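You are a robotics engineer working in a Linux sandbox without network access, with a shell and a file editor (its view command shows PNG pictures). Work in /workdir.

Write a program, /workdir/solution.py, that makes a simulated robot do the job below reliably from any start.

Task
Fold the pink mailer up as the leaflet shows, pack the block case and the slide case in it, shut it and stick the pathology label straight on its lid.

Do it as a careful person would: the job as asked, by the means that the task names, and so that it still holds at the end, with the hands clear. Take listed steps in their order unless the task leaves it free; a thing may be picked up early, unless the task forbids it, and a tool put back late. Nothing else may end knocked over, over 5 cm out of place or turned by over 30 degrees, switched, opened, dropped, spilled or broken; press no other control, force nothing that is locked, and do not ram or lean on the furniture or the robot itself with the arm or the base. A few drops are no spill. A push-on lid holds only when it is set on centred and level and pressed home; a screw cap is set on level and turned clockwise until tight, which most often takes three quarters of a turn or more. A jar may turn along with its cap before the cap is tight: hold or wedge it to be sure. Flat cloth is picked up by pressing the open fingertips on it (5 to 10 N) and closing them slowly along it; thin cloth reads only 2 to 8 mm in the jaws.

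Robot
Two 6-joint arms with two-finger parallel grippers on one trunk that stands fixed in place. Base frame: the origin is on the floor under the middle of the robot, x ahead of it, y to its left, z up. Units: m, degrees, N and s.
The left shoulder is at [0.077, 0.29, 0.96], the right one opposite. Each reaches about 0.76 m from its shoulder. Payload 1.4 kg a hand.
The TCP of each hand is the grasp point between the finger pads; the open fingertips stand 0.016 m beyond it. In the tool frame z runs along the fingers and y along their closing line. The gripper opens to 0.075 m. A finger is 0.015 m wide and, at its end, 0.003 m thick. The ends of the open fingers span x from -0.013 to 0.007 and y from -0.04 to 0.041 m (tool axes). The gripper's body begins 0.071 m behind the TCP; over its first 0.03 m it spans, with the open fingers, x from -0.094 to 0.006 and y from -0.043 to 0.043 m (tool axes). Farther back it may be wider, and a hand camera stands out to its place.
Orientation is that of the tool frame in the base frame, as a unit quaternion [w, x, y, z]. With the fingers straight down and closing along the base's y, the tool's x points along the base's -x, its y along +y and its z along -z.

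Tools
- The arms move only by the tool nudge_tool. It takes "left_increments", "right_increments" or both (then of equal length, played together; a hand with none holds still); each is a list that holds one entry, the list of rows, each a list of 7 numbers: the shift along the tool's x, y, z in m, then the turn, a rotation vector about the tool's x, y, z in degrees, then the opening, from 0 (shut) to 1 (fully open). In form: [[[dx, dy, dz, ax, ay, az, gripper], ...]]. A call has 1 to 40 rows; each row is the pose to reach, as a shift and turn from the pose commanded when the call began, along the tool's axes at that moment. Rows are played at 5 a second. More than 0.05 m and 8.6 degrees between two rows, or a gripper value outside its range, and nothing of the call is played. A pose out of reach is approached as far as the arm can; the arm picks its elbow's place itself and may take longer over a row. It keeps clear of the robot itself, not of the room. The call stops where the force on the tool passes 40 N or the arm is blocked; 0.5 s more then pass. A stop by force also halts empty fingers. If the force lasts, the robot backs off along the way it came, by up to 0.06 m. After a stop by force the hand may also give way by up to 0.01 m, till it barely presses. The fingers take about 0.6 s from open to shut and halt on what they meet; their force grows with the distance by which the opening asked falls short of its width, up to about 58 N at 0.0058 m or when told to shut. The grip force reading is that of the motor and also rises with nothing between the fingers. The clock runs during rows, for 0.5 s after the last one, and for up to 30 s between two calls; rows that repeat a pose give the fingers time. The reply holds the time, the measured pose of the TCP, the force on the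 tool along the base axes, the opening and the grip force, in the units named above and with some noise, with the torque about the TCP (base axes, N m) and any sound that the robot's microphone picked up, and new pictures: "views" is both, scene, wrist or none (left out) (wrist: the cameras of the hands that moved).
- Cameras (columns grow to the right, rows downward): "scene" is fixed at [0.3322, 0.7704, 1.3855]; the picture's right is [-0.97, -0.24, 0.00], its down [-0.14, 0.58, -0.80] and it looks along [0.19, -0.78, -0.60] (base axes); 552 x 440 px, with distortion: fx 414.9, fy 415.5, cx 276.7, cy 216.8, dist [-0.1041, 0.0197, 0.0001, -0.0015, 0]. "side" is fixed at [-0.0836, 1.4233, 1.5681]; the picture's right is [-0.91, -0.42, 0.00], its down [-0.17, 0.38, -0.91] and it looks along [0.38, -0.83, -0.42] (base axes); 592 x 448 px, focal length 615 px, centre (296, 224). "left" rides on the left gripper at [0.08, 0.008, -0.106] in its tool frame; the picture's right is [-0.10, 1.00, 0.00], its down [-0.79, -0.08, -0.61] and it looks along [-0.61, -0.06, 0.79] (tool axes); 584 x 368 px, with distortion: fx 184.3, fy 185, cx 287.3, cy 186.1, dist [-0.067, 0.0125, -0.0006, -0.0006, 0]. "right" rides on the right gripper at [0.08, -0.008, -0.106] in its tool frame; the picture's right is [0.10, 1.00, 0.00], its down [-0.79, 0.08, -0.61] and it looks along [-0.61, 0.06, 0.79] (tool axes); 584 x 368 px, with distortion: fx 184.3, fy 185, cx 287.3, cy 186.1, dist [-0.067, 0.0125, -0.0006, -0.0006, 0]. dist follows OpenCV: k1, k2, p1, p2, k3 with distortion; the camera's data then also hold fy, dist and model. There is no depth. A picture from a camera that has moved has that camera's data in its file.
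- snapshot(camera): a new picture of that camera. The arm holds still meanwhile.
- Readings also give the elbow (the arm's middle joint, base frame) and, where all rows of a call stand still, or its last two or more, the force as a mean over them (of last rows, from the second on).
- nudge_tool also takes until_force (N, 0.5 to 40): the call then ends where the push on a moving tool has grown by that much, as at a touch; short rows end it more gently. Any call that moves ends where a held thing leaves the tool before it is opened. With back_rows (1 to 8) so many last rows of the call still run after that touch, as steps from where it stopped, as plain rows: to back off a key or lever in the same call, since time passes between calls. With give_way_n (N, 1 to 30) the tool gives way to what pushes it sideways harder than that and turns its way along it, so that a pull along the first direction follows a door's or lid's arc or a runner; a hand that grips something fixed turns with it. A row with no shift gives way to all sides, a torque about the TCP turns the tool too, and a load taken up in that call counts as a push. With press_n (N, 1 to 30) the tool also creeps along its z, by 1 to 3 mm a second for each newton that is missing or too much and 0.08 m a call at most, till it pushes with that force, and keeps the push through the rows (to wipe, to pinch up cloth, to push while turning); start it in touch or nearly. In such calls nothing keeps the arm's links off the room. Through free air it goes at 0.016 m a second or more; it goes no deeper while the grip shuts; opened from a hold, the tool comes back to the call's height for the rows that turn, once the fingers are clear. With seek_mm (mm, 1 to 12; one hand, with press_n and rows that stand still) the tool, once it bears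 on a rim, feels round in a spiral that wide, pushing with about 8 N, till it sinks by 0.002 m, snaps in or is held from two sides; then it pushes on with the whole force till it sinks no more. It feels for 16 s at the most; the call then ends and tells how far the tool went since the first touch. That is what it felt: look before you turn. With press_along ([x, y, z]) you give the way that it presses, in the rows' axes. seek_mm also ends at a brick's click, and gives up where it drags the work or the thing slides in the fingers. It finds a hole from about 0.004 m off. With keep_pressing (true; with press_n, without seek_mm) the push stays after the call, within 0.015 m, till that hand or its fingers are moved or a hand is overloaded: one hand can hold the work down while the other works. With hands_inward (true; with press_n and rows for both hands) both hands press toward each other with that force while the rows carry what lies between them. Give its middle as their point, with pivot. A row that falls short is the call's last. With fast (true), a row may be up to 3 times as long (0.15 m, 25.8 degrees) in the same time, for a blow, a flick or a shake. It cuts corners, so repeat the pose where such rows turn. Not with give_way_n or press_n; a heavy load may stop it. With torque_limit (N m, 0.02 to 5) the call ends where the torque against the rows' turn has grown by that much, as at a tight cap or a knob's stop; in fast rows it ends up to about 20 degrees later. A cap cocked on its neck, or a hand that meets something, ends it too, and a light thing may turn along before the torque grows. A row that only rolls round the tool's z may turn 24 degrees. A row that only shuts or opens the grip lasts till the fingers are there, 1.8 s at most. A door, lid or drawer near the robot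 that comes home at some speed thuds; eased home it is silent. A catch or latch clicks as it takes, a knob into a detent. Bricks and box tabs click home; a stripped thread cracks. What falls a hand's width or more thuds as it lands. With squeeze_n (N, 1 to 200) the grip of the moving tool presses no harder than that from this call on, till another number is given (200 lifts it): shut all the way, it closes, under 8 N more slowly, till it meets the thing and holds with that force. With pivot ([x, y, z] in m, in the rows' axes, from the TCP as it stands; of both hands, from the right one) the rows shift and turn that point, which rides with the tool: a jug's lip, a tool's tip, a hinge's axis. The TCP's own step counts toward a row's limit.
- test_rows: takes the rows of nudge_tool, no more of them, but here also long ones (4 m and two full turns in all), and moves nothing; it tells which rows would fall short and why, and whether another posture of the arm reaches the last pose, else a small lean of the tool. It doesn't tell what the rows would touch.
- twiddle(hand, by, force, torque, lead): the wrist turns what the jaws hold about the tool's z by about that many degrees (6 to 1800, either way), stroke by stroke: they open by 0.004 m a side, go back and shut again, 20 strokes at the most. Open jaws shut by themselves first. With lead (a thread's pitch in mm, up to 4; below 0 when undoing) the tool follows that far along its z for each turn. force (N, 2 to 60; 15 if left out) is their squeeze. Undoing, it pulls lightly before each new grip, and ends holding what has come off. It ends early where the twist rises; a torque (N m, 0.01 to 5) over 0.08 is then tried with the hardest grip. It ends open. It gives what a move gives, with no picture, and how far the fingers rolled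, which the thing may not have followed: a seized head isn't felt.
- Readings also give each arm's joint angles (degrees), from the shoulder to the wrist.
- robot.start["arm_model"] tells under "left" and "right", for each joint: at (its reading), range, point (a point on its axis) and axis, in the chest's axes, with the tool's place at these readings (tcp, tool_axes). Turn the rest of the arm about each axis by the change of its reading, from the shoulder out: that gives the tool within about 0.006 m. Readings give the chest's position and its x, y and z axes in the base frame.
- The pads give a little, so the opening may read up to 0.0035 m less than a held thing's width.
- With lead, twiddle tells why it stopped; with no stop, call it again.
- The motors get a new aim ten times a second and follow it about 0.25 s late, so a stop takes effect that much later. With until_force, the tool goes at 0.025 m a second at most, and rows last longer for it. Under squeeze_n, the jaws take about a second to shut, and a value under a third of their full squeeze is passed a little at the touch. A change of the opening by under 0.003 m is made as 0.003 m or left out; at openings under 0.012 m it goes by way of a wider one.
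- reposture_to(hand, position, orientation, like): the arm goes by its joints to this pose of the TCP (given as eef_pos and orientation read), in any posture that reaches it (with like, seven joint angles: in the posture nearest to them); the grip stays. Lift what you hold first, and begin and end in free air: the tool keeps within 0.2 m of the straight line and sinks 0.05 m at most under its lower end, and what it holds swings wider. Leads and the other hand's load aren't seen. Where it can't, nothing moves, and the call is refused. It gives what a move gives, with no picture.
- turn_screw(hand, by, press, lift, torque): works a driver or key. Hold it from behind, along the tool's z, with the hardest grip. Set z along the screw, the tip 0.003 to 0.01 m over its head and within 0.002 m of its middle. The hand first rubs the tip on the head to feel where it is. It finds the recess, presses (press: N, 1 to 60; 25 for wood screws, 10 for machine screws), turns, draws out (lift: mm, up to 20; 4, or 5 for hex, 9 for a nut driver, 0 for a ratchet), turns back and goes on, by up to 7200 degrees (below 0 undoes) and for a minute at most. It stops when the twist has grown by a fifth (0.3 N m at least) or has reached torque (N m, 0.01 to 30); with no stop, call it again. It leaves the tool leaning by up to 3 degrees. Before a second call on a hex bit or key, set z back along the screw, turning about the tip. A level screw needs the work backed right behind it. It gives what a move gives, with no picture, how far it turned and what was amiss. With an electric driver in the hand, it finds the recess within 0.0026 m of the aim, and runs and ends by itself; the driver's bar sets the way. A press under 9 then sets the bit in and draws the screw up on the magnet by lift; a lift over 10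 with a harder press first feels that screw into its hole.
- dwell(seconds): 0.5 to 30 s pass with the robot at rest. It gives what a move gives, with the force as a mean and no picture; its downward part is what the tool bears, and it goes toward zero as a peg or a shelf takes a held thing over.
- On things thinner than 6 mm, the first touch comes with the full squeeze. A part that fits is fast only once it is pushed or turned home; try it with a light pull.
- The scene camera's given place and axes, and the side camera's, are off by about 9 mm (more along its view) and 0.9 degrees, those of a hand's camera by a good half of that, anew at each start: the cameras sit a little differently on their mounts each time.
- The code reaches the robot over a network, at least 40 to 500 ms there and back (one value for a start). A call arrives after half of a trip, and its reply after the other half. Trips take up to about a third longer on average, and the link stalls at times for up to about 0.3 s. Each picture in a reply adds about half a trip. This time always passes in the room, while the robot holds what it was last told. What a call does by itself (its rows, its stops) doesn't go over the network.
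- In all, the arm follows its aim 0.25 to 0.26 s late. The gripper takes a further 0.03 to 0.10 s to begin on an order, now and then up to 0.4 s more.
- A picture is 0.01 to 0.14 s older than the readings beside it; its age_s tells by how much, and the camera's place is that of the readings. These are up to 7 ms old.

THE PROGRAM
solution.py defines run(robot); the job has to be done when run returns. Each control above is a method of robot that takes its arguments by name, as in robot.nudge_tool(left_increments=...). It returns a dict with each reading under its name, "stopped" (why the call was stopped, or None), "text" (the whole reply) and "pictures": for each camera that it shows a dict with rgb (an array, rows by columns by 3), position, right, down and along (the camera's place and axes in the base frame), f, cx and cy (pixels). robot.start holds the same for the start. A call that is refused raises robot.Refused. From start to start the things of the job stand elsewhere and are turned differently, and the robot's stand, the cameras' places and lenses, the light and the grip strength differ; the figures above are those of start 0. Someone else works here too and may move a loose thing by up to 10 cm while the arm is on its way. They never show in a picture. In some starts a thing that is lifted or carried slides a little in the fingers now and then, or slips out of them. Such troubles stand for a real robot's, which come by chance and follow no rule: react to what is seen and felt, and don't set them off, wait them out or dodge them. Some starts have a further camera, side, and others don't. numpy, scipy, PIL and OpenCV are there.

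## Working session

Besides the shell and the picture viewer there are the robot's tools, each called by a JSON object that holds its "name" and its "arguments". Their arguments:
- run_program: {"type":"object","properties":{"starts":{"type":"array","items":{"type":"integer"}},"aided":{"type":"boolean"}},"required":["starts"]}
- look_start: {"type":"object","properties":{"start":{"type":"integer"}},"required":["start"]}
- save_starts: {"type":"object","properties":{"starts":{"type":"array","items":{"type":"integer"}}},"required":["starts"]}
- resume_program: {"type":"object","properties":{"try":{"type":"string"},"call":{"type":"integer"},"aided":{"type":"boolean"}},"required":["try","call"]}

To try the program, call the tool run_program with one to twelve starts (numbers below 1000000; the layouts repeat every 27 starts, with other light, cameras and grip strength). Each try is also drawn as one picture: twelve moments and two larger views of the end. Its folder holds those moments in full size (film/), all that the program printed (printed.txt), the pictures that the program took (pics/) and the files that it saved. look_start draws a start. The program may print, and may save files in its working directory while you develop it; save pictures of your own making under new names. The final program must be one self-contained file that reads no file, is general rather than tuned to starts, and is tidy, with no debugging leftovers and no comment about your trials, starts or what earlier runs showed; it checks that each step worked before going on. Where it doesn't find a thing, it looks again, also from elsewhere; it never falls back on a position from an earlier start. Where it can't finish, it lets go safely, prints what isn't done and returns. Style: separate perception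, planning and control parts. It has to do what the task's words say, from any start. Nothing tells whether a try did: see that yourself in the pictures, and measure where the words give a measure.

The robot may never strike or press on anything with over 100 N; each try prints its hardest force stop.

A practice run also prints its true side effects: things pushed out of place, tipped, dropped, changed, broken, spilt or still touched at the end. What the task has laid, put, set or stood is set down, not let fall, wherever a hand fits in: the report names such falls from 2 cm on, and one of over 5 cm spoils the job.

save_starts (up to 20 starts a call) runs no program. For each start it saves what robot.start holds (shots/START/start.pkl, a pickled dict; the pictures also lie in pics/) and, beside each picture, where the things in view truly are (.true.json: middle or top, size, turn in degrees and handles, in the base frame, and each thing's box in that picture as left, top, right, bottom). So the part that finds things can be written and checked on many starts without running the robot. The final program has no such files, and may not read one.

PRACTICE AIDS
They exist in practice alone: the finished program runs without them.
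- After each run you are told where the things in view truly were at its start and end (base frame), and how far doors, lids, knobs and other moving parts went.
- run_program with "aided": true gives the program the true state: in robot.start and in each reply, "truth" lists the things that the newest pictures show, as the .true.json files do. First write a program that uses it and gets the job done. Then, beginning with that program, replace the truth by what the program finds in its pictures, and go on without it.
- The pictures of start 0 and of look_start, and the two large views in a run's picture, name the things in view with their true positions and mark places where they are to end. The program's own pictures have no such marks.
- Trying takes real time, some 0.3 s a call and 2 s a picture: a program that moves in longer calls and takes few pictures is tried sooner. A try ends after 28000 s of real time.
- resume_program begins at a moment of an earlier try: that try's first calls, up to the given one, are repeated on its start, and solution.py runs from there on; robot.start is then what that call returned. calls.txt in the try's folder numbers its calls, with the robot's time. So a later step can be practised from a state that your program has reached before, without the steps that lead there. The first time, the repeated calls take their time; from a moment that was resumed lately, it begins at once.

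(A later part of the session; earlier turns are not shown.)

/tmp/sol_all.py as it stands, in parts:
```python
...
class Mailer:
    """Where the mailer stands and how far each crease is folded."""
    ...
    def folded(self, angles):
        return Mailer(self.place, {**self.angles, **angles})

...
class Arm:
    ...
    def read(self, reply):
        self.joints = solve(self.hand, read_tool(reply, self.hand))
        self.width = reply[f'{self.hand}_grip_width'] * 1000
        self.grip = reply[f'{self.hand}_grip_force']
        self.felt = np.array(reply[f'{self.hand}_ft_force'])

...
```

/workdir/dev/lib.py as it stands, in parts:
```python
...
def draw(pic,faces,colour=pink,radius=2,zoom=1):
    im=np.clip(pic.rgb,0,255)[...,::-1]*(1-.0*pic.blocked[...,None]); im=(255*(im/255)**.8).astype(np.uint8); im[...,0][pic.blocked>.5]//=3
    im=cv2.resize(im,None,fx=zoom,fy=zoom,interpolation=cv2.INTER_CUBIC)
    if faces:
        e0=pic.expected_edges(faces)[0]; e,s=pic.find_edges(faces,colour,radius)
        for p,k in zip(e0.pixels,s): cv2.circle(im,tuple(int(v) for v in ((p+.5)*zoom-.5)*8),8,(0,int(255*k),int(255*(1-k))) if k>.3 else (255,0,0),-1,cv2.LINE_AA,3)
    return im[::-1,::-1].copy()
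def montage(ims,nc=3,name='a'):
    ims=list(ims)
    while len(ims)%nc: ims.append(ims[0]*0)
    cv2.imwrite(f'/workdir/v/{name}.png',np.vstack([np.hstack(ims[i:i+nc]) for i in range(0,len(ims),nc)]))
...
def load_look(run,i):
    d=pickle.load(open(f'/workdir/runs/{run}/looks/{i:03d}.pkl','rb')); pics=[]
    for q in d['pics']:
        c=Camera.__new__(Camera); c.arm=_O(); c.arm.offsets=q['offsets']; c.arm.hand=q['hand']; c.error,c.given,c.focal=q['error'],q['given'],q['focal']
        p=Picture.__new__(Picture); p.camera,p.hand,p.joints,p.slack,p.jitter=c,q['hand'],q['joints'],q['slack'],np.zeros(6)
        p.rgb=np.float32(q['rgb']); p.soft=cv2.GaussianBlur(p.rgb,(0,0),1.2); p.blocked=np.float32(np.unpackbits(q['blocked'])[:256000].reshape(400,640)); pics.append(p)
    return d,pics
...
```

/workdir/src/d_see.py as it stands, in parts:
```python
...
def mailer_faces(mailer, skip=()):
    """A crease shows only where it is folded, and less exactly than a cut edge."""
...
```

```bash
cd /workdir && sed -n '/    def catch/,/    def pinch_way/p' runs/063_start20/solution.py; sed -n '/    def catch/,/    def pinch_way/p' runs/056_start20/solution.py; for r in 056_start17 056_start20 062_start20 064_start20; do echo "-- $r"; grep "catch<\|<catch\|^==.*bending" runs/$r/log.txt | cut -c1-150; done
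```

```text
    def catching(self, push, angle, *touched):
        """The scenes in which the flat flap is caught by its edge and bent to an angle."""
        return [self.scene(self.way(a, inward=push), a)._replace(touched=(self.name, *touched)) for a in (angle, 0)]


class Stance:
    """A hand's pose, with what is needed to judge the room around it."""

    def __init__(self, arm, tool, gap=0.0, force=NO_FORCE, load=NO_LOAD):
        hand = arm.hand
        self.hand, self.tool, self.gap, self.force = hand, tool, gap, force
        self.joint_room = joint_room(hand, tool)
        if self.joint_room < -6:
            return
        joints = solve(hand, tool)
        self.command = forward(hand, joints - arm.offsets + (yielding(hand, joints, force) if force.any() else 0))
        self.joint_room = min(self.joint_room + 3, joint_room(hand, self.command))
        self.cloud = apply(tool, np.vstack([hand_cloud(gap), load]))
        self.centres = arm_spheres(hand, tool)[:13]

    def room_beside(self, other):
        if min(self.joint_room, other.joint_room) < -6:
            return -50.0
        room = arms_apart({self.hand: self.command, other.hand: other.command})
        room = max(room - 36, (room - 5) / 5)
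        if apart(self.tool, other.tool)[0] > 450:
            return room
        for first, second in ((self, other), (other, self)):
            tree = cKDTree(first.cloud)
            room = min(room, (tree.query(second.centres)[0] - RADII[:13]).min())
        return min(room, tree.query(self.cloud, distance_upper_bound=60)[0].min() - 8, 50)


class Planner:
    """Judges poses and finds ways through free air."""

    def __init__(self, arms):
        self.arms = arms
        self.obstacles = {}
        self.caution = 0

    def avoid(self, name, place):
        """Keep the hands off a case, or off the label and the feeder under it."""
        half_size = np.divide(SIZES[name], 2)
        self.obstacles[name] = shifted(place, half_size[2] * Z), half_size
        if name == 'label':
            self.obstacles['feeder'] = place @ pose(position=(0, 40, -37)), np.array([50, 55, 37])

    def stance(self, hand):
        arm = self.arms[hand]
        return Stance(arm, arm.goal, arm.gap, arm.force)

    def rooms(self, stance, mailer, other, touching):
        if stance.joint_room < -6:
            return [stance.joint_room - 20]
        cloud, fingers = stance.cloud, 2 * len(FINGER_CLOUD)
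        rooms = [3 * stance.joint_room, off_trunk(stance.hand, stance.command),
                 mailer.distance(stance.centres[-7:]) - 20, stance.room_beside(other or self.stance(OTHER[stance.hand]))]
        if touching is None:
            rooms += [cloud[:, 2].min() - mailer.place[2, 3], mailer.distance(cloud)]
        else:
            rooms += [cloud[fingers:, 2].min() - mailer.place[2, 3], mailer.distance(cloud[fingers:]),
                      2 * mailer.distance(cloud[:fingers][SHANK], touching) + 3]
        return rooms + [(abs(apply(inverse(place), cloud)) - half_size).max(1).min()
                        for place, half_size in self.obstacles.values()]

    def room(self, stance, mailer, other=None, touching=None):
        """The least room around a hand, in mm. The fingers may touch the panels named."""
        return min(self.rooms(stance, mailer, other, touching))

    def trial(self, hand, scenes):
        """The room in each scene of some work, with the other hand where it is."""
        for way, mailer, touched in scenes:
            yield self.room(Stance(self.arms[hand], *way[:3]), mailer, None, touched)

    def choose(self, options, trial, enough=14):
        """The first option with room enough in all that trial yields for it, else the roomiest."""
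        most, best = -np.inf, None
        for option in options:
            least = np.inf
            for room in trial(*option):
                least = min(least, room)
                if least <= most:
                    break
            else:
                most, best = least, option
            if most >= enough + self.caution:
                break
        if most < 0:
            raise Failure('there is no room for the hands')
        return best

    def stroke(self, table, mailer, stop):
        """How far toward a stop both hands can drag the blank, and their poses row by row."""
        start, z = place_of(mailer), mailer.place[2, 3]
        spots = [np.array([x, y, CARD]) for name, x, y in PRESS_SPOTS if mailer.point(name, x, y)[2] < z + CARD]

        def moment(share, lean, *pair):
            place = flat_pose(*(start + share * (stop - start)), z)
            return place, {hand: reaching(facing(hand, 20, lean, 0), apply(place, spot))
                           for hand, spot in zip(HANDS, pair)}

        def worth(share, lean, *pair):
            tips = placed(np.array(pair), np.linspace(start, start + share * (stop - start), 5))
            if table.inside(tips).min() < 18 or (tips[:, 0, 1] - tips[:, 1, 1]).min() < 90:
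                return 0
            stretch = np.linalg.norm(tips - [shoulder(hand)[:2] for hand in HANDS], axis=2).max()
            return 400 + 200 * share + min(np.linalg.norm(pair[0] - pair[1]), 300) - 0.5 * stretch - lean

        def trial(share, *option):
            for part in (0, share, share / 2):
                place, tools = moment(part, *option)
                left, right = (Stance(self.arms[hand], shifted(tool, 5 * Z)) for hand, tool in tools.items())
                yield min(self.room(one, Mailer(place, mailer.angles), other, PANELS) for one, other in ((left, right), (right, left)))

        most = min(1, 65 / (abs(stop[2] - start[2]) + 1))
        options = [(share * most, lean, *pair) for share, lean, pair in product((1, 0.7, 0.4), (20, 38), permutations(spots, 2))]
        options = sorted((option for option in options if worth(*option)), key=lambda option: -worth(*option))
        share, *option = self.choose(options[:150], trial, enough=10)
        count = int(share * np.linalg.norm((stop - start) * (1, 1, 3)) / 9) + 3
        return moment(share, *option)[0], [moment(part, *option)[1] for part in np.linspace(0, share, count)]

    def joint_line(self, hand, start, end):
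        first, last = solve(hand, start), solve(hand, end)
        count = int(max(apart(start, end)[0] / 35, abs(last - first).max() / 6.5)) + 1
        return [forward(hand, first + (last - first) * (step + 1) / count) for step in range(count)]

    def route(self, hand, goal, gap, mailer, load=NO_LOAD):
        """Ways from where the hand is to a goal, around whatever stands between."""
        arm = self.arms[hand]
        if joint_room(hand, goal) < -6:
            raise Failure(f'a place is out of the {hand} arm\'s reach')
        wide = max(gap, arm.gap, arm.width)

        def raised(tool, rise):
            for back in (0, 30, 60, 100):
                above = shifted(tool, rise * Z + back * unit((shoulder(hand) - tool[:3, 3]) * (1, 1, 0)))
                if joint_room(hand, above) > 0:
                    return [above]
            return []

        detours = [[]] + [raised(arm.goal, first) + middle + raised(goal, second)
                          for middle in ([], [PARK[hand]])
                          for first, second in ((40, 40), (0, 90), (90, 0), (90, 90), (160, 160))]
        detours += [[backed_off(arm.goal, 60), *detour] for detour in detours[:5]
                    if joint_room(hand, backed_off(arm.goal, 60)) > 0]
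        other = self.stance(OTHER[hand])

        def room_at(tool):
            return self.room(Stance(self.arms[hand], tool, wide, load=load), mailer, other)

        enough = min(14, room_at(arm.goal) - 1, room_at(goal) - 1)
        best = (-np.inf, None)
        for detour in detours:
            stops = [arm.goal, *detour, goal]
            tools = [tool for a, b in zip(stops, stops[1:]) for tool in self.joint_line(hand, a, b)]
            room = min(map(room_at, tools))
            if room > best[0]:
                best = (room, tools)
            if room >= enough:
                break
        if best[0] < min(enough, 2):
            raise Failure(f'no free way for the {hand} hand')
        return [Way(tool, gap, NO_FORCE, rows=1) for tool in best[1]]


# ----------------------------------------------------------------------------------------------
# Skills
# ----------------------------------------------------------------------------------------------

# Ways to hold a camera, each as (back, inward, spin), and for the survey with the fingertips' place.
SURVEY_VIEWS = (((0, 0, 0), (300, -130, 990)), ((15, 35, -55), (420, -70, 930)), ((10, 10, 90), (480, -250, 950)))
STUDY_VIEWS = (((0, 30, 0), (-30, -60, 70)), ((0, 10, 90), (0, -90, 70)), ((45, 10, 30), (-40, -40, 90)),
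               ((15, 15, -60), (30, -110, 80)), ((10, 40, 60), (-30, -120, 100)))
LOW_VIEWS = ((15, 25, 20), (25, 35, 45), (5, 15, 0), (15, 45, 0), (30, 10, -20), (35, 45, 20))
SIDE_VIEWS = ((40, 35, 0), (30, 50, 30), (45, 15, 0), (55, 45, 0))
TOP_VIEWS = ((5, 10, 90), (12, 20, 70), (15, 0, 0), (20, 30, 45))


class Skills:
    """What the hands and cameras can do, and what is known of the things."""

    def __init__(self, robot):
        self.arms = Arms(robot)
        self.eyes = Eyes(self.arms)
        self.planner = Planner(self.arms)
        self.mailer = Mailer(flat_pose(450, 100, SQUARE, TABLE))
        self.table = None
        self.things = {}

    def turned(self, rotation):
        return self.mailer.place[:3, :3] @ rotation

    def travel(self, hand, goal, gap, then=(), load=NO_LOAD):
        self.arms.move(**{hand: self.planner.route(hand, goal, gap, self.mailer, load) + [*then]})

    def park(self, hand):
        self.travel(hand, PARK[hand], self.arms[hand].gap)

    def make_way(self, hand, tool):
        """Park the other hand if it is idle and in the way of a pose."""
        other = self.planner.stance(OTHER[hand])
        if not other.force.any() and min(Stance(self.arms[hand], shifted(tool, rise * Z)).room_beside(other) for rise in (0, 40)) < 20:
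            self.park(OTHER[hand])

    def let_up(self, hand):
        self.arms.move(hold=0, **{hand: [Way(force=NO_FORCE, rows=2), Way(shifted(self.arms[hand].goal, 25 * Z))]})

    def let_go(self, hand, gap, away=None):
        """Ease off, open the jaws and leave, along the fingers unless told otherwise."""
        goal = self.arms[hand].goal
        ends = (backed_off(goal, 45) if away is None else shifted(goal, away), shifted(goal, 30 * Z))
        end = next((end for end in ends if joint_room(hand, end) > -3), goal)
        self.arms.move(hold=0, **{hand: [Way(force=NO_FORCE, rows=2), Way(gap=gap, rows=1), Way(rows=1), Way(end, step=14)]})

    def rise(self, hand, ways, height=30):
        """Play some ways and leave upward."""
        last = [self.arms[hand].goal, *(way.tool for way in ways if way.tool is not None)][-1]
        self.arms.move(hold=0, **{hand: [*ways, Way(shifted(last, height * Z), force=NO_FORCE)]})

    def withdraw(self):
        """Let go of whatever is touched and bring both hands to rest."""
        for hand, arm in self.arms.items():
            if arm.force.any() or self.mailer.distance(apply(arm.tool, hand_cloud(arm.width))) < 15:
                with suppress(Failure):
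                    self.let_go(hand, max(arm.gap, 20))
        for hand in (*HANDS, HANDS[0]):
            with suppress(Failure):
                self.park(hand)

    def visit(self, hand, tools):
        """Bring a hand to each of some poses that it can get to."""
        for tool in tools:
            with suppress(Failure):
                if joint_room(hand, tool) > 3:
                    self.make_way(hand, tool)
                    if self.planner.room(Stance(self.arms[hand], tool, self.arms[hand].gap), self.mailer) > 8:
                        self.travel(hand, tool, self.arms[hand].gap)
                        yield

    def pictures_from(self, views, origin):
        pictures = []
        for hand, sign in SIDES.items():
            tools = [reaching(facing(hand, *view), origin + np.multiply(tip, (1, sign, 1))) for view, tip in views]
            for _ in self.visit(hand, tools):
                pictures += self.eyes.take(hand)
            self.park(hand)
        return pictures

    def survey(self):
        """Find the blank, the free room on the table and the other things."""
        self.withdraw()
        for origin in ((0, 40, 0), (-30, 90, -30), (30, -20, 30)):
            pictures = self.pictures_from(SURVEY_VIEWS, np.array(origin))
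            blank = self.eyes.calibrate(pictures, find_mailer(pictures, self.mailer, 280, 180))
            if blank:
                self.mailer, self.survey_pictures = blank, pictures
                return self.map_table()
        raise Failure('the mailer was not found')

    def map_table(self):
        self.table = Table(self.survey_pictures)
        for name in SIZES:
            self.note(name, find_thing(self.survey_pictures, name, self.mailer.place[2, 3] + HEIGHTS[name]))

    def study(self):
        """Look at the blank closely from many sides, to learn where the fingertips truly are."""
        pictures = self.pictures_from(STUDY_VIEWS, self.mailer.place[:3, 3])
        blank = self.eyes.calibrate(pictures, self.mailer)
        if not blank:
            raise Failure('the pictures of the blank disagree')
        self.mailer = blank
        self.map_table()

    def note(self, name, place):
        if place is not None:
            self.things[name] = place
            self.planner.avoid(name, place)

    def glance(self, hands=HANDS, unsure=()):
        """See the mailer from where the hands are. Returns whether that worked."""
        seen = track_mailer(self.eyes.take(*hands), self.mailer, unsure)
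        self.mailer = seen or self.mailer
        return seen is not None

    def look(self, hand, expected=()):
        """See where the mailer stands and whether some creases are folded as expected."""
        self.mailer = self.mailer.folded(dict(expected))
        middles = [self.mailer.point(name, *PANELS[name].outline.mean(0)) for name in ('floor', *expected)]
        views, distance = (SIDE_VIEWS, 310) if self.mailer.angles['back'] > 40 else (LOW_VIEWS, 240)
        tools = [viewpoint(facing(hand, *view), np.mean(middles, 0), distance) for view in views]
        if not any(self.glance(unsure=list(expected)) for _ in self.visit(hand, tools)):
            raise Failure('the mailer is not to be seen')

    def spot(self, name, hand='right'):
        """Look for a case or the label: from where the hand is, where it was, and then all about."""
        z = self.mailer.place[2, 3] + HEIGHTS[name]
        targets = [place[:3, 3] for key, place in self.things.items() if key == name]
        targets += [np.array([x, y, z]) for x, y in ((500, -200), (630, -230), (450, -50), (450, -340))]
        tools = [viewpoint(facing(hand, *view), target, 250) for view in ((20, 0, 0), (10, 10, 90)) for target in targets]
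        for _ in chain([None], self.visit(hand, tools)):
            place = find_thing(self.eyes.take(hand), name, z)
            if place is not None:
                self.note(name, place)
                return place
        raise Failure(f'the {name} was not found')

    def hover(self, name, above, gap, hand='right'):
        """Go to a pose that is given in a thing's frame, until it is seen to stay where it was."""
        place = self.things[name] if name in self.things else self.spot(name)
        for _ in range(3):
            self.travel(hand, place @ above(place), gap)
            before, place = place, self.spot(name)
            if apart(place @ above(place), self.arms[hand].tool)[0] < 14:
                return place
        raise Failure(f'the {name} does not stay in place')

    def fit_beside(self, hand, holders, touching, works, enough=14):
        """An option of the other hand's work, and a stance for this hand, that leave each other room.

        works gives the scenes of that work for each of its options."""
        stances = {option: [Stance(self.arms[OTHER[hand]], *scene.way[:3]) for scene in scenes]
                   for option, scenes in works.items()}

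        def trial(option, holder):
            yield self.planner.room(holder, self.mailer, Stance(self.arms[OTHER[hand]], PARK[OTHER[hand]]), touching)
            for worker, (_, mailer, touched) in zip(stances[option], works[option]):
                yield self.planner.room(worker, mailer, holder, touched)
                yield self.planner.room(holder, mailer, worker, touching)

        option, holder = self.planner.choose(product(works, holders), trial, enough)
        self.make_way(hand, holder.tool)
        return option, holder

    def approach(self, hand, tool, gap):
        """Bring a hand close to the mailer that nothing holds, and see that it still stands where it did."""
        self.travel(hand, tool, gap)
        seen = track_mailer(self.eyes.take(*HANDS), self.mailer, ())
        if seen is not None and max(apart(seen.place, self.mailer.place)) > 7:
            self.mailer = seen
            raise Failure('the mailer has moved')

    def hold_down(self, hand, spots, force, works, backs=(0, 15, -15), enough=14):
        """Press the mailer on the table with shut fingers. Returns an option of works that leaves room."""
        sign, arm = SIDES[hand], self.arms[hand]
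        holders = [Stance(self.arms[hand], reaching(self.turned(aim(back, -sign * inward, sign * spin)),
                                         apply(self.mailer.place, (*spot, CARD))), 0.0, -force * Z)
                   for spot, back, inward, spin in product(spots, backs, (30, 42, 18, 52), (0, 45, 90))]
        holders.sort(key=lambda holder: max(apart(arm.goal, holder.tool)) >= 8)
        option, holder = self.fit_beside(hand, holders, FLAT_HELD, works, enough)
        if arm.force.any():
            if max(apart(arm.goal, holder.tool)) < 8:
                self.arms.move(**{hand: [Way(force=holder.force, rows=2)]})
                return option
            self.let_up(hand)
        self.approach(hand, shifted(holder.tool, 18 * Z), 0.0)
        self.arms.move(**{hand: [Way(holder.tool, step=7), Way(force=holder.force, rows=3)]})
        return option

    def hold_floor(self, hand, force, works, enough=14):
        return self.hold_down(hand, [(x * SIDES[hand], 24) for x in (25, 50)], force, works, enough=enough)

    def hold_rim(self, hand, works):
        """Press the box on the table by a side wall's top, with the rubber edge of the inner finger."""
        sign, gap = SIDES[hand], 24.0
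        holders = [Stance(self.arms[hand], reaching(self.turned(aim(back, -sign * inward)), apply(self.mailer.place, (78.5 * sign, y, RIM)),
                                         (6, sign * gap / 2, 16)), gap, -26 * Z)
                   for y, back, inward in product((-25, -10), (10, 20), (30, 38, 24))]
        touching = [f'{hand} {part}' for part in ('outer', 'top', 'inner', 'front ear', 'back ear', 'wing')]
        option, holder = self.fit_beside(hand, holders, touching, works)
        self.approach(hand, backed_off(holder.tool, 25), gap)
        self.arms.move(**{hand: [Way(shifted(holder.tool, 5 * Z), step=7)]})
        self.arms.settle(hand)
        self.arms.move(**{hand: [Way(shifted(holder.tool, -3 * Z), rows=3)]})
        self.arms.move(**{hand: [Way(holder.tool, force=holder.force, rows=5)]})
        return option

    def hold_wall(self, hand, works):
        """Hold the box by its front wall. Returns an option of works that leaves room."""
        sign, arm = SIDES[hand], self.arms[hand]
        holders = [self.planner.stance(hand)] if arm.force.any() else [
            Stance(self.arms[hand], self.pinch_way(self.mailer, 'front', (x * sign, -104), aim(0, -sign * inward, spin * sign)).tool,
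                   0.0, -14 * Z) for x, inward, spin in product((42, 52), (30, 42, 18), (90, -90))]
        option, holder = self.fit_beside(hand, holders, ('front',), works)
        if not arm.force.any():
            self.approach(hand, shifted(holder.tool, 40 * Z), 26.0)
            self.arms.move(**{hand: [Way(holder.tool, step=10)]})
            self.arms.settle(hand)
            self.arms.move(**{hand: [Way(gap=0.0, rows=1), Way(rows=1), Way(force=holder.force, rows=2)]})
        return option

    def catch(self, hand, swing, push, angle):
        """Take a flat flap's edge on a finger's pad, from the table, and bend the flap up."""
        arm, length, line = self.arms[hand], swing.length, swing.outward + swing.skew
        self.travel(hand, swing.tool(length + 6, 18), swing.gap, then=[
            Way(swing.tool(length + 6, 5), step=8), Way(swing.tool(length + 6, 0), force=-3 * Z, rows=3)])
        table = swing.tip(arm.tool)[1]
        swing.foot = swing.foot + table * Z
        self.arms.move(**{hand: [Way(swing.tool(length, 0), force=-3 * Z - 2 * line, rows=3),
                                 Way(force=-3 * Z - push * line, rows=3)]})
        self.arms.move(**{hand: [swing.way(1, inward=push, load=0.3)._replace(rows=3),
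                                 swing.way(6, inward=push)._replace(rows=3), swing.way(22, inward=push, step=4),
                                 swing.way((22 + angle) / 2, inward=push), swing.way(angle, inward=push)]})
        rest = rest_angle(angle)
        return [swing.way((angle + rest) / 2, inward=push / 2, load=0.5), swing.way(rest, load=0),
                Way(swing.tool(length + 6, length * sin(rest) + 2), step=9)]

    def pinch_way(self, mailer, name, spot, rotation, force=NO_FORCE, step=8):
    def catch(self, hand, swing, push, angle):
        """Take a flat flap's edge on a finger's pad, from the table, and bend the flap up."""
        arm, length, line = self.arms[hand], swing.length, swing.outward + swing.skew
        self.travel(hand, swing.tool(length + 6, 18), swing.gap, then=[
            Way(swing.tool(length + 6, 5), step=8), Way(swing.tool(length + 6, 0), force=-3 * Z, rows=3)])
        table = swing.tip(arm.tool)[1]
        swing.foot = swing.foot + table * Z
        self.arms.move(**{hand: [Way(swing.tool(length, 0), force=-3 * Z - 2 * line, rows=3),
                                 Way(force=-3 * Z - push * line, rows=3)]})
        self.arms.move(**{hand: [swing.way(1, inward=push, load=0.3)._replace(rows=3),
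                                 swing.way(6, inward=push)._replace(rows=3), swing.way(22, inward=push, step=4),
                                 swing.way((22 + angle) / 2, inward=push), swing.way(angle, inward=push)]})
        rest = rest_angle(angle)
        return [swing.way((angle + rest) / 2, inward=push / 2, load=0.5), swing.way(rest, load=0),
                Way(swing.tool(length + 6, length * sin(rest) + 2), step=9)]

    def take_deeper(self, swing, angle, depth):
        """Ways from beside a flap that has sprung back to behind it, so far up the finger."""
        rest = rest_angle(angle)
        behind = swing.rolling(rest, depth, load=0.3)
        return [Way(shifted(behind.tool, 9 * swing.outward), step=9), behind, swing.rolling(rest + 18, depth)]

    def pinch_way(self, mailer, name, spot, rotation, force=NO_FORCE, step=8):
-- 056_start17
   51 travel<catch<raise_front L[-117 -80 5] e[-2.8 -3.8 0.4] F[-1 -0 7] w42.1 R[27 13 -8] e[2.2 -11.1 -10.8] F[-0 1 31] w0.0 g36
   52 catch<raise_front L[-105 -77 6] e[2.6 -1.4 0.8] F[-6 -1 2] w42.5 R[27 13 -8] e[2.3 -11.1 -10.8] F[0 1 30] w0.0 g36
   53 catch<raise_front L[-72 -59 42] e[22.8 17.4 3.5] F[-0 0 -1] w42.1 R[27 13 -8] e[2.2 -11.2 -10.7] F[-0 1 30] w0.0 g36
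   57 travel<catch<raise_front L[-116 -79 4] e[-2.7 -3.4 0.1] F[-1 -2 9] w42.1 R[26 14 -8] e[2.1 -11.2 -10.8] F[-0 0 30] w0.0 g36
   58 catch<raise_front L[-105 -76 5] e[2.4 -0.4 0.5] F[-5 -3 5] w42.5 R[26 14 -8] e[2.1 -11.2 -10.8] F[1 -0 31] w0.0 g36
   59 catch<raise_front L[-84 -68 38] e[11.1 7.7 -0.5] F[-2 -0 -1] w42.1 R[26 13 -8] e[2.1 -11.3 -10.7] F[0 -0 32] w0.0 g35
   63 travel<catch<raise_front L[-107 -88 10] e[-4.3 -4.0 0.7] F[-1 -1 9] w70.2 R[26 13 -8] e[1.9 -11.5 -10.8] F[1 -1 30] w0.0 g36
   64 catch<raise_front L[-103 -80 10] e[-0.0 -2.1 0.0] F[-2 -4 6] w70.6 R[26 13 -8] e[1.9 -11.5 -10.8] F[-1 -1 31] w0.0 g36
   65 catch<raise_front L[-97 -48 58] e[5.8 4.3 -2.4] F[-1 -5 -2] w70.6 R[26 13 -8] e[1.9 -11.4 -10.8] F[1 -1 30] w0.0 g36
-- 056_start20
   36 travel<catch<raise_front L[-114 -81 5] e[-0.1 -4.8 0.6] F[-1 1 9] w42.0 R[32 12 -7] e[6.8 -12.1 -10.3] F[1 -0 31] w0.0 g34
   37 catch<raise_front L[-103 -78 6] e[4.3 -2.2 1.0] F[-5 -3 5] w42.5 R[32 12 -7] e[6.8 -12.0 -10.3] F[2 1 32] w0.0 g34
   38 catch<raise_front L[-92 -77 38] e[2.9 -1.3 -1.1] F[-5 -2 1] w42.5 R[32 12 -7] e[6.8 -12.0 -10.4] F[2 -1 32] w0.0 g34
   42 travel<catch<raise_front L[-107 -88 10] e[-4.0 -4.2 0.8] F[-0 -0 10] w70.0 R[31 13 -7] e[6.8 -12.0 -10.3] F[1 0 32] w0.0 g35
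   43 catch<raise_front L[-107 -84 10] e[-3.5 -6.6 -0.8] F[-3 -8 8] w70.5 R[31 13 -7] e[6.8 -11.9 -10.3] F[2 -0 32] w0.0 g34
   44 catch<raise_front L[-98 -48 59] e[4.7 4.7 -1.8] F[-2 -6 -1] w70.5 R[31 13 -7] e[6.8 -11.8 -10.3] F[2 0 32] w0.0 g34
   70 travel<catch<start_back_ear L[-116 71 5] e[-2.4 -5.3 1.0] F[0 -1 6] w42.3 R[31 13 -4] e[5.7 -10.9 -6.8] F[2 -2 28] w0.0 g34
   71 catch<start_back_ear L[-101 69 6] e[6.3 -7.2 1.2] F[-6 -1 5] w42.8 R[31 13 -4] e[5.7 -10.9 -6.8] F[2 -2 27] w0.0 g34
   72 catch<start_back_ear L[-94 69 32] e[-3.7 -7.9 -11.4] F[-6 1 0] w42.8 R[31 13 -4] e[5.7 -10.9 -6.7] F[2 -2 27] w0.0 g34
   96 travel<catch<start_back_ear L[-28 20 0] e[-3.0 -3.8 -2.9] F[-1 -0 28] w0.0 g36 R[116 75 4] e[2.3 -0.7 0.3] F[-0 -2 5] w41.5
   97 catch<start_back_ear L[-28 20 0] e[-3.1 -3.9 -2.9] F[-1 -0 28] w0.0 g37 R[98 70 6] e[-10.0 -5.6 1.2] F[7 -2 4] w42.0
   98 catch<start_back_ear L[-28 20 0] e[-3.1 -3.9 -2.9] F[-1 -1 28] w0.0 g36 R[87 70 37] e[-3.1 -6.5 -6.6] F[5 -2 1] w42.0
   113 travel<catch<start_side L[-22 24 2] e[-2.0 -1.8 -1.3] F[-1 -0 24] w0.0 g37 R[202 -28 4] e[1.1 -2.7 -0.1] F[0 -0 8] w42.3
   114 catch<start_side L[-22 24 2] e[-2.0 -1.8 -1.3] F[-3 -1 26] w0.0 g36 R[198 -28 5] e[3.1 -3.4 0.4] F[5 -3 5] w42.8
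   115 catch<start_side L[-22 24 2] e[-2.1 -1.8 -1.3] F[-2 -1 24] w0.0 g37 R[151 -23 94] e[-7.5 1.9 -2.5] F[2 -2 -2] w42.5
-- 062_start20
   355 travel<catch L[-202 -14 4] e[-2.0 -4.5 -0.2] F[-1 -0 7] w41.5 R[140 -81 0] e[56.6 -78.7 -27.7] F[3 -5 16] w0.0 g37 || M(390 36|-88 t0)
   357 catch<start_side L[-198 -15 5] e[-3.5 -4.5 0.4] F[-4 -2 8] w42.0 || 
   359 catch<start_side L[-129 -11 106] e[12.8 -0.9 -5.7] F[-0 0 -1] w41.5 || M(392 33|-89 t0)
-- 064_start20
   356 travel<catch L[-199 -14 4] e[1.4 -4.0 -0.1] F[-1 -0 8] w42.0 || M(408 45|-89 t0) F=88 B=87 RFE=90 RBE=90 RO=90 RT=82 RI=99
   358 catch<start_side L[-197 -13 5] e[-2.5 -3.5 0.2] F[-6 -1 9] w42.5 || 
   360 catch<start_side L[-126 -10 108] e[15.1 0.4 -3.6] F[-0 -1 -1] w42.0 || LFE=93 LBE=78
   366 travel<catch L[-202 -18 4] e[-1.9 -7.6 -0.2] F[-1 -2 6] w42.0 || 
   368 catch<start_side L[-200 -17 4] e[-5.3 -7.2 -0.4] F[-6 -2 8] w42.5 || 
   370 catch<start_side L[-136 -13 107] e[5.6 -3.2 -5.0] F[-1 -0 1] w42.3 || LO=38 LT=19 LI=14
```

```bash
cd /workdir && grep "catch<\|<catch\|^==" runs/063_start20/log.txt | head -40 | cut -c1-150; echo; grep "catch<\|<catch\|^==" runs/059_start20/log.txt | head -30 | cut -c1-150
```

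```text
== making the left wall | call 351 661s
   355 travel<catch L[-198 -13 4] e[2.0 -3.5 0.1] F[-0 1 8] w42.0 || M(408 45|-89 t0) F=88 B=86 RFE=90 RBE=90 RO=90 RT=82 RI=99
   357 catch<start_side L[-194 -14 5] e[0.2 -4.0 0.5] F[-7 -1 10] w42.5 || 
   359 catch<start_side L[-126 -12 105] e[15.9 -1.5 -6.8] F[-0 -0 -1] w42.0 || LFE=93 LBE=78
   365 travel<catch L[-199 -16 4] e[1.1 -6.3 0.0] F[-0 -2 9] w42.0 || 
   367 catch<start_side L[-196 -16 4] e[-1.8 -6.4 0.2] F[-6 -2 8] w42.5 || 
   369 catch<start_side L[-138 -16 103] e[3.7 -6.1 -8.6] F[-2 -0 0] w42.3 || LT=24 LI=14
   458 travel<catch L[-204 -16 4] e[-3.1 -6.1 -0.1] F[-0 -1 6] w42.0 || B=90
   460 catch<start_side L[-201 -16 4] e[-6.3 -6.0 -0.3] F[-5 -0 7] w42.5 || 
   462 catch<start_side L[-129 -9 106] e[12.7 1.0 -6.0] F[0 0 -1] w42.0 || 
== making the left wall | call 581 1021s
   628 travel<catch L[-202 -12 4] e[-1.9 -2.4 -0.3] F[-0 1 8] w41.8 || 
   630 catch<start_side L[-199 -13 4] e[-4.9 -2.6 -0.2] F[-5 -1 6] w42.3 || 
   632 catch<start_side L[-129 -15 108] e[12.0 -4.9 -3.7] F[0 -1 -1] w42.0 || 
   638 travel<catch L[-204 -17 4] e[-3.4 -6.8 -0.1] F[-0 -0 6] w41.8 || 
   640 catch<start_side L[-201 -17 4] e[-6.8 -6.7 -0.2] F[-4 -1 5] w42.3 || 
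   642 catch<start_side L[-131 -16 107] e[10.6 -6.0 -4.6] F[1 0 -0] w42.0 || 
   648 travel<catch L[-205 -17 4] e[-4.8 -6.8 -0.4] F[-0 -0 7] w41.8 || 
   650 catch<start_side L[-201 -16 4] e[-6.2 -6.4 0.1] F[-6 -1 7] w42.3 || 
   652 catch<start_side L[-129 -15 106] e[12.3 -5.3 -5.3] F[0 0 -1] w42.0 || 
   658 travel<catch L[-205 -16 4] e[-4.3 -5.9 -0.4] F[-1 -2 8] w41.8 || 
   660 catch<start_side L[-200 -16 4] e[-5.8 -5.6 -0.1] F[-5 -1 5] w42.3 || 
   662 catch<start_side L[-128 -15 108] e[12.9 -4.7 -3.2] F[-1 0 -1] w42.0 || 
   668 travel<catch L[-204 -17 4] e[-3.5 -7.0 -0.3] F[-0 -0 7] w41.8 || 
   670 catch<start_side L[-198 -16 4] e[-3.9 -6.4 0.2] F[-3 -1 4] w42.3 || 
   672 catch<start_side L[-131 -14 107] e[10.9 -4.4 -4.8] F[-0 0 0] w42.0 || 
   678 travel<catch L[-205 -13 4] e[-4.9 -3.5 -0.2] F[-1 1 7] w41.8 || 
   680 catch<start_side L[-201 -13 4] e[-6.6 -3.1 -0.3] F[-5 -1 6] w42.3 || 
   682 catch<start_side L[-129 -16 107] e[12.2 -5.9 -4.4] F[-1 0 -0] w42.0 || 
== making the left wall | call 693 1259s
   702 travel<catch L[-204 -15 4] e[-3.9 -5.3 -0.5] F[1 0 6] w41.8 || 
   704 catch<start_side L[-200 -15 4] e[-5.2 -5.3 0.2] F[-6 -1 6] w42.3 || 
   706 catch<start_side L[-130 -14 109] e[11.2 -3.8 -2.6] F[0 -0 -0] w42.0 || 
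   712 travel<catch L[-204 -14 4] e[-3.1 -4.0 -0.5] F[0 -1 7] w41.8 || 
   714 catch<start_side L[-201 -14 4] e[-6.4 -3.9 -0.0] F[-7 -2 7] w42.3 || 
   716 catch<start_side L[-131 -15 108] e[10.6 -5.5 -3.8] F[1 0 -1] w42.0 || 
   722 travel<catch L[-203 -16 4] e[-2.9 -6.1 -0.1] F[-1 -1 7] w41.8 || 
   724 catch<start_side L[-200 -16 4] e[-6.0 -6.0 -0.3] F[-6 -2 6] w42.3 || 
   726 catch<start_side L[-128 -16 105] e[13.0 -5.6 -6.9] F[-0 -0 -1] w42.0 || 
   732 travel<catch L[-204 -14 4] e[-3.9 -3.5 -0.3] F[-0 1 7] w41.8 || 

== sliding the blank into place | call 18 42s
== studying the blank | call 27 65s
== finding the slide case | call 49 118s
== finding the label | call 57 136s
== sliding the blank into place | call 76 166s
== finding the label | call 85 180s
== sliding the blank into place | call 104 212s
== finding the label | call 113 226s
== bending a front ear up | call 116 231s
   122 travel<catch L[-116 -83 4] e[-1.9 -6.7 -0.2] F[-0 -1 8] w42.0 || M(410 47|-92 t0)
   124 catch<start_ear L[-110 -81 5] e[-2.5 -4.8 0.6] F[-8 -4 9] w42.5 || 
   126 catch<start_ear L[-93 -78 37] e[2.1 -2.2 -1.5] F[-5 -1 1] w42.5 || LFE=40
== bending the front wall up | call 130 253s
   133 travel<catch L[-107 -89 9] e[-4.0 -5.6 0.4] F[0 -0 7] w70.0 || LFE=18
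   135 catch<start_front L[-103 -79 10] e[-0.3 -1.2 -0.4] F[-3 -4 3] w70.3 || 
   137 catch<start_front L[-98 -44 61] e[4.6 3.2 -3.0] F[-2 -6 1] w70.5 || F=52 LFE=54
== raising the front wall | call 141 277s
== straightening the left front ear | call 155 301s
== folding the front wall | call 166 322s
== folding the left front ear | call 190 365s
== bending the left back ear up | call 206 403s
   213 travel<catch L[-115 74 5] e[-1.6 -1.7 0.7] F[1 1 7] w42.3 || 
   215 catch<start_ear L[-101 71 6] e[6.4 -5.1 1.2] F[-4 -1 5] w42.8 || 
   217 catch<start_ear L[-92 71 35] e[-7.0 -5.5 -12.1] F[-5 0 1] w42.8 || LBE=37
== folding the left back ear | call 221 429s
== folding the right front ear | call 243 458s
== bending the right back ear up | call 258 495s
   265 travel<catch R[115 73 4] e[1.4 -3.0 0.1] F[1 -3 6] w41.8 || M(406 47|-91 t0)
   267 catch<start_ear R[102 70 5] e[-6.0 -5.9 1.0] F[4 -0 4] w42.3 || 
   269 catch<start_ear R[86 70 41] e[0.8 -6.8 -6.1] F[6 -3 3] w42.3 || RBE=49
```

```bash
cd /workdir && sed -n '/^def track_mailer/,/^def fit_thing/p' src/d_see.py; cat > /tmp/v.py <<'E'
exec(open('/workdir/dev/lib.py').read())
ims=[]
for run,i in (('069_start0',14),):
    d,pics=load_look(run,i); m=Mailer(*d['seen']); t=m.folded({'left front ear':d['true_angles']['left front ear']})
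    for p in pics: ims+=[draw(p,mailer_faces(m)),draw(p,mailer_faces(t))]
montage(ims,2)
E
python3 /tmp/v.py
```

```text
def track_mailer(pictures, mailer, unsure):
    """The mailer as the pictures show it, or None. The unsure creases may be folded anyhow."""
    def score(guess):
        return (sum(picture.agreement(mailer_faces(guess), pink) for picture in pictures)
                - sum(abs(guess.angles[name] - mailer.angles[name]) for name in unsure) / 20)

    loose = set(unsure)
    for name in CREASES:
        if PANELS[name].parent in loose:
            loose.add(name)
    spreads = {name: 6 if name in loose else 3 if abs(angle) > 8 else 1 for name, angle in mailer.angles.items()}
    for searched in (False, True):
        seen = find_mailer(pictures, mailer, 130, 45) if searched else mailer
        seen, _ = fit_mailer(pictures, seen, {}, (14, 10, 7, 5, 3, 2), loose)
        for name in unsure:
            seen = max((seen.folded({name: angle}) for angle in np.arange(-12, 132, 4.0)), key=score)
        seen = max(seen, seen.folded(dict.fromkeys(unsure, 90)), key=score) if len(unsure) > 1 else seen
        seen, result = fit_mailer(pictures, seen, spreads, (5, 4, 3, 2, 2))
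        if result.support > 0.45:
            return seen
        for picture in pictures:
            picture.jitter = np.zeros(6)
    return None


def fit_thing(pictures, name, place, tilt=0.1):
```

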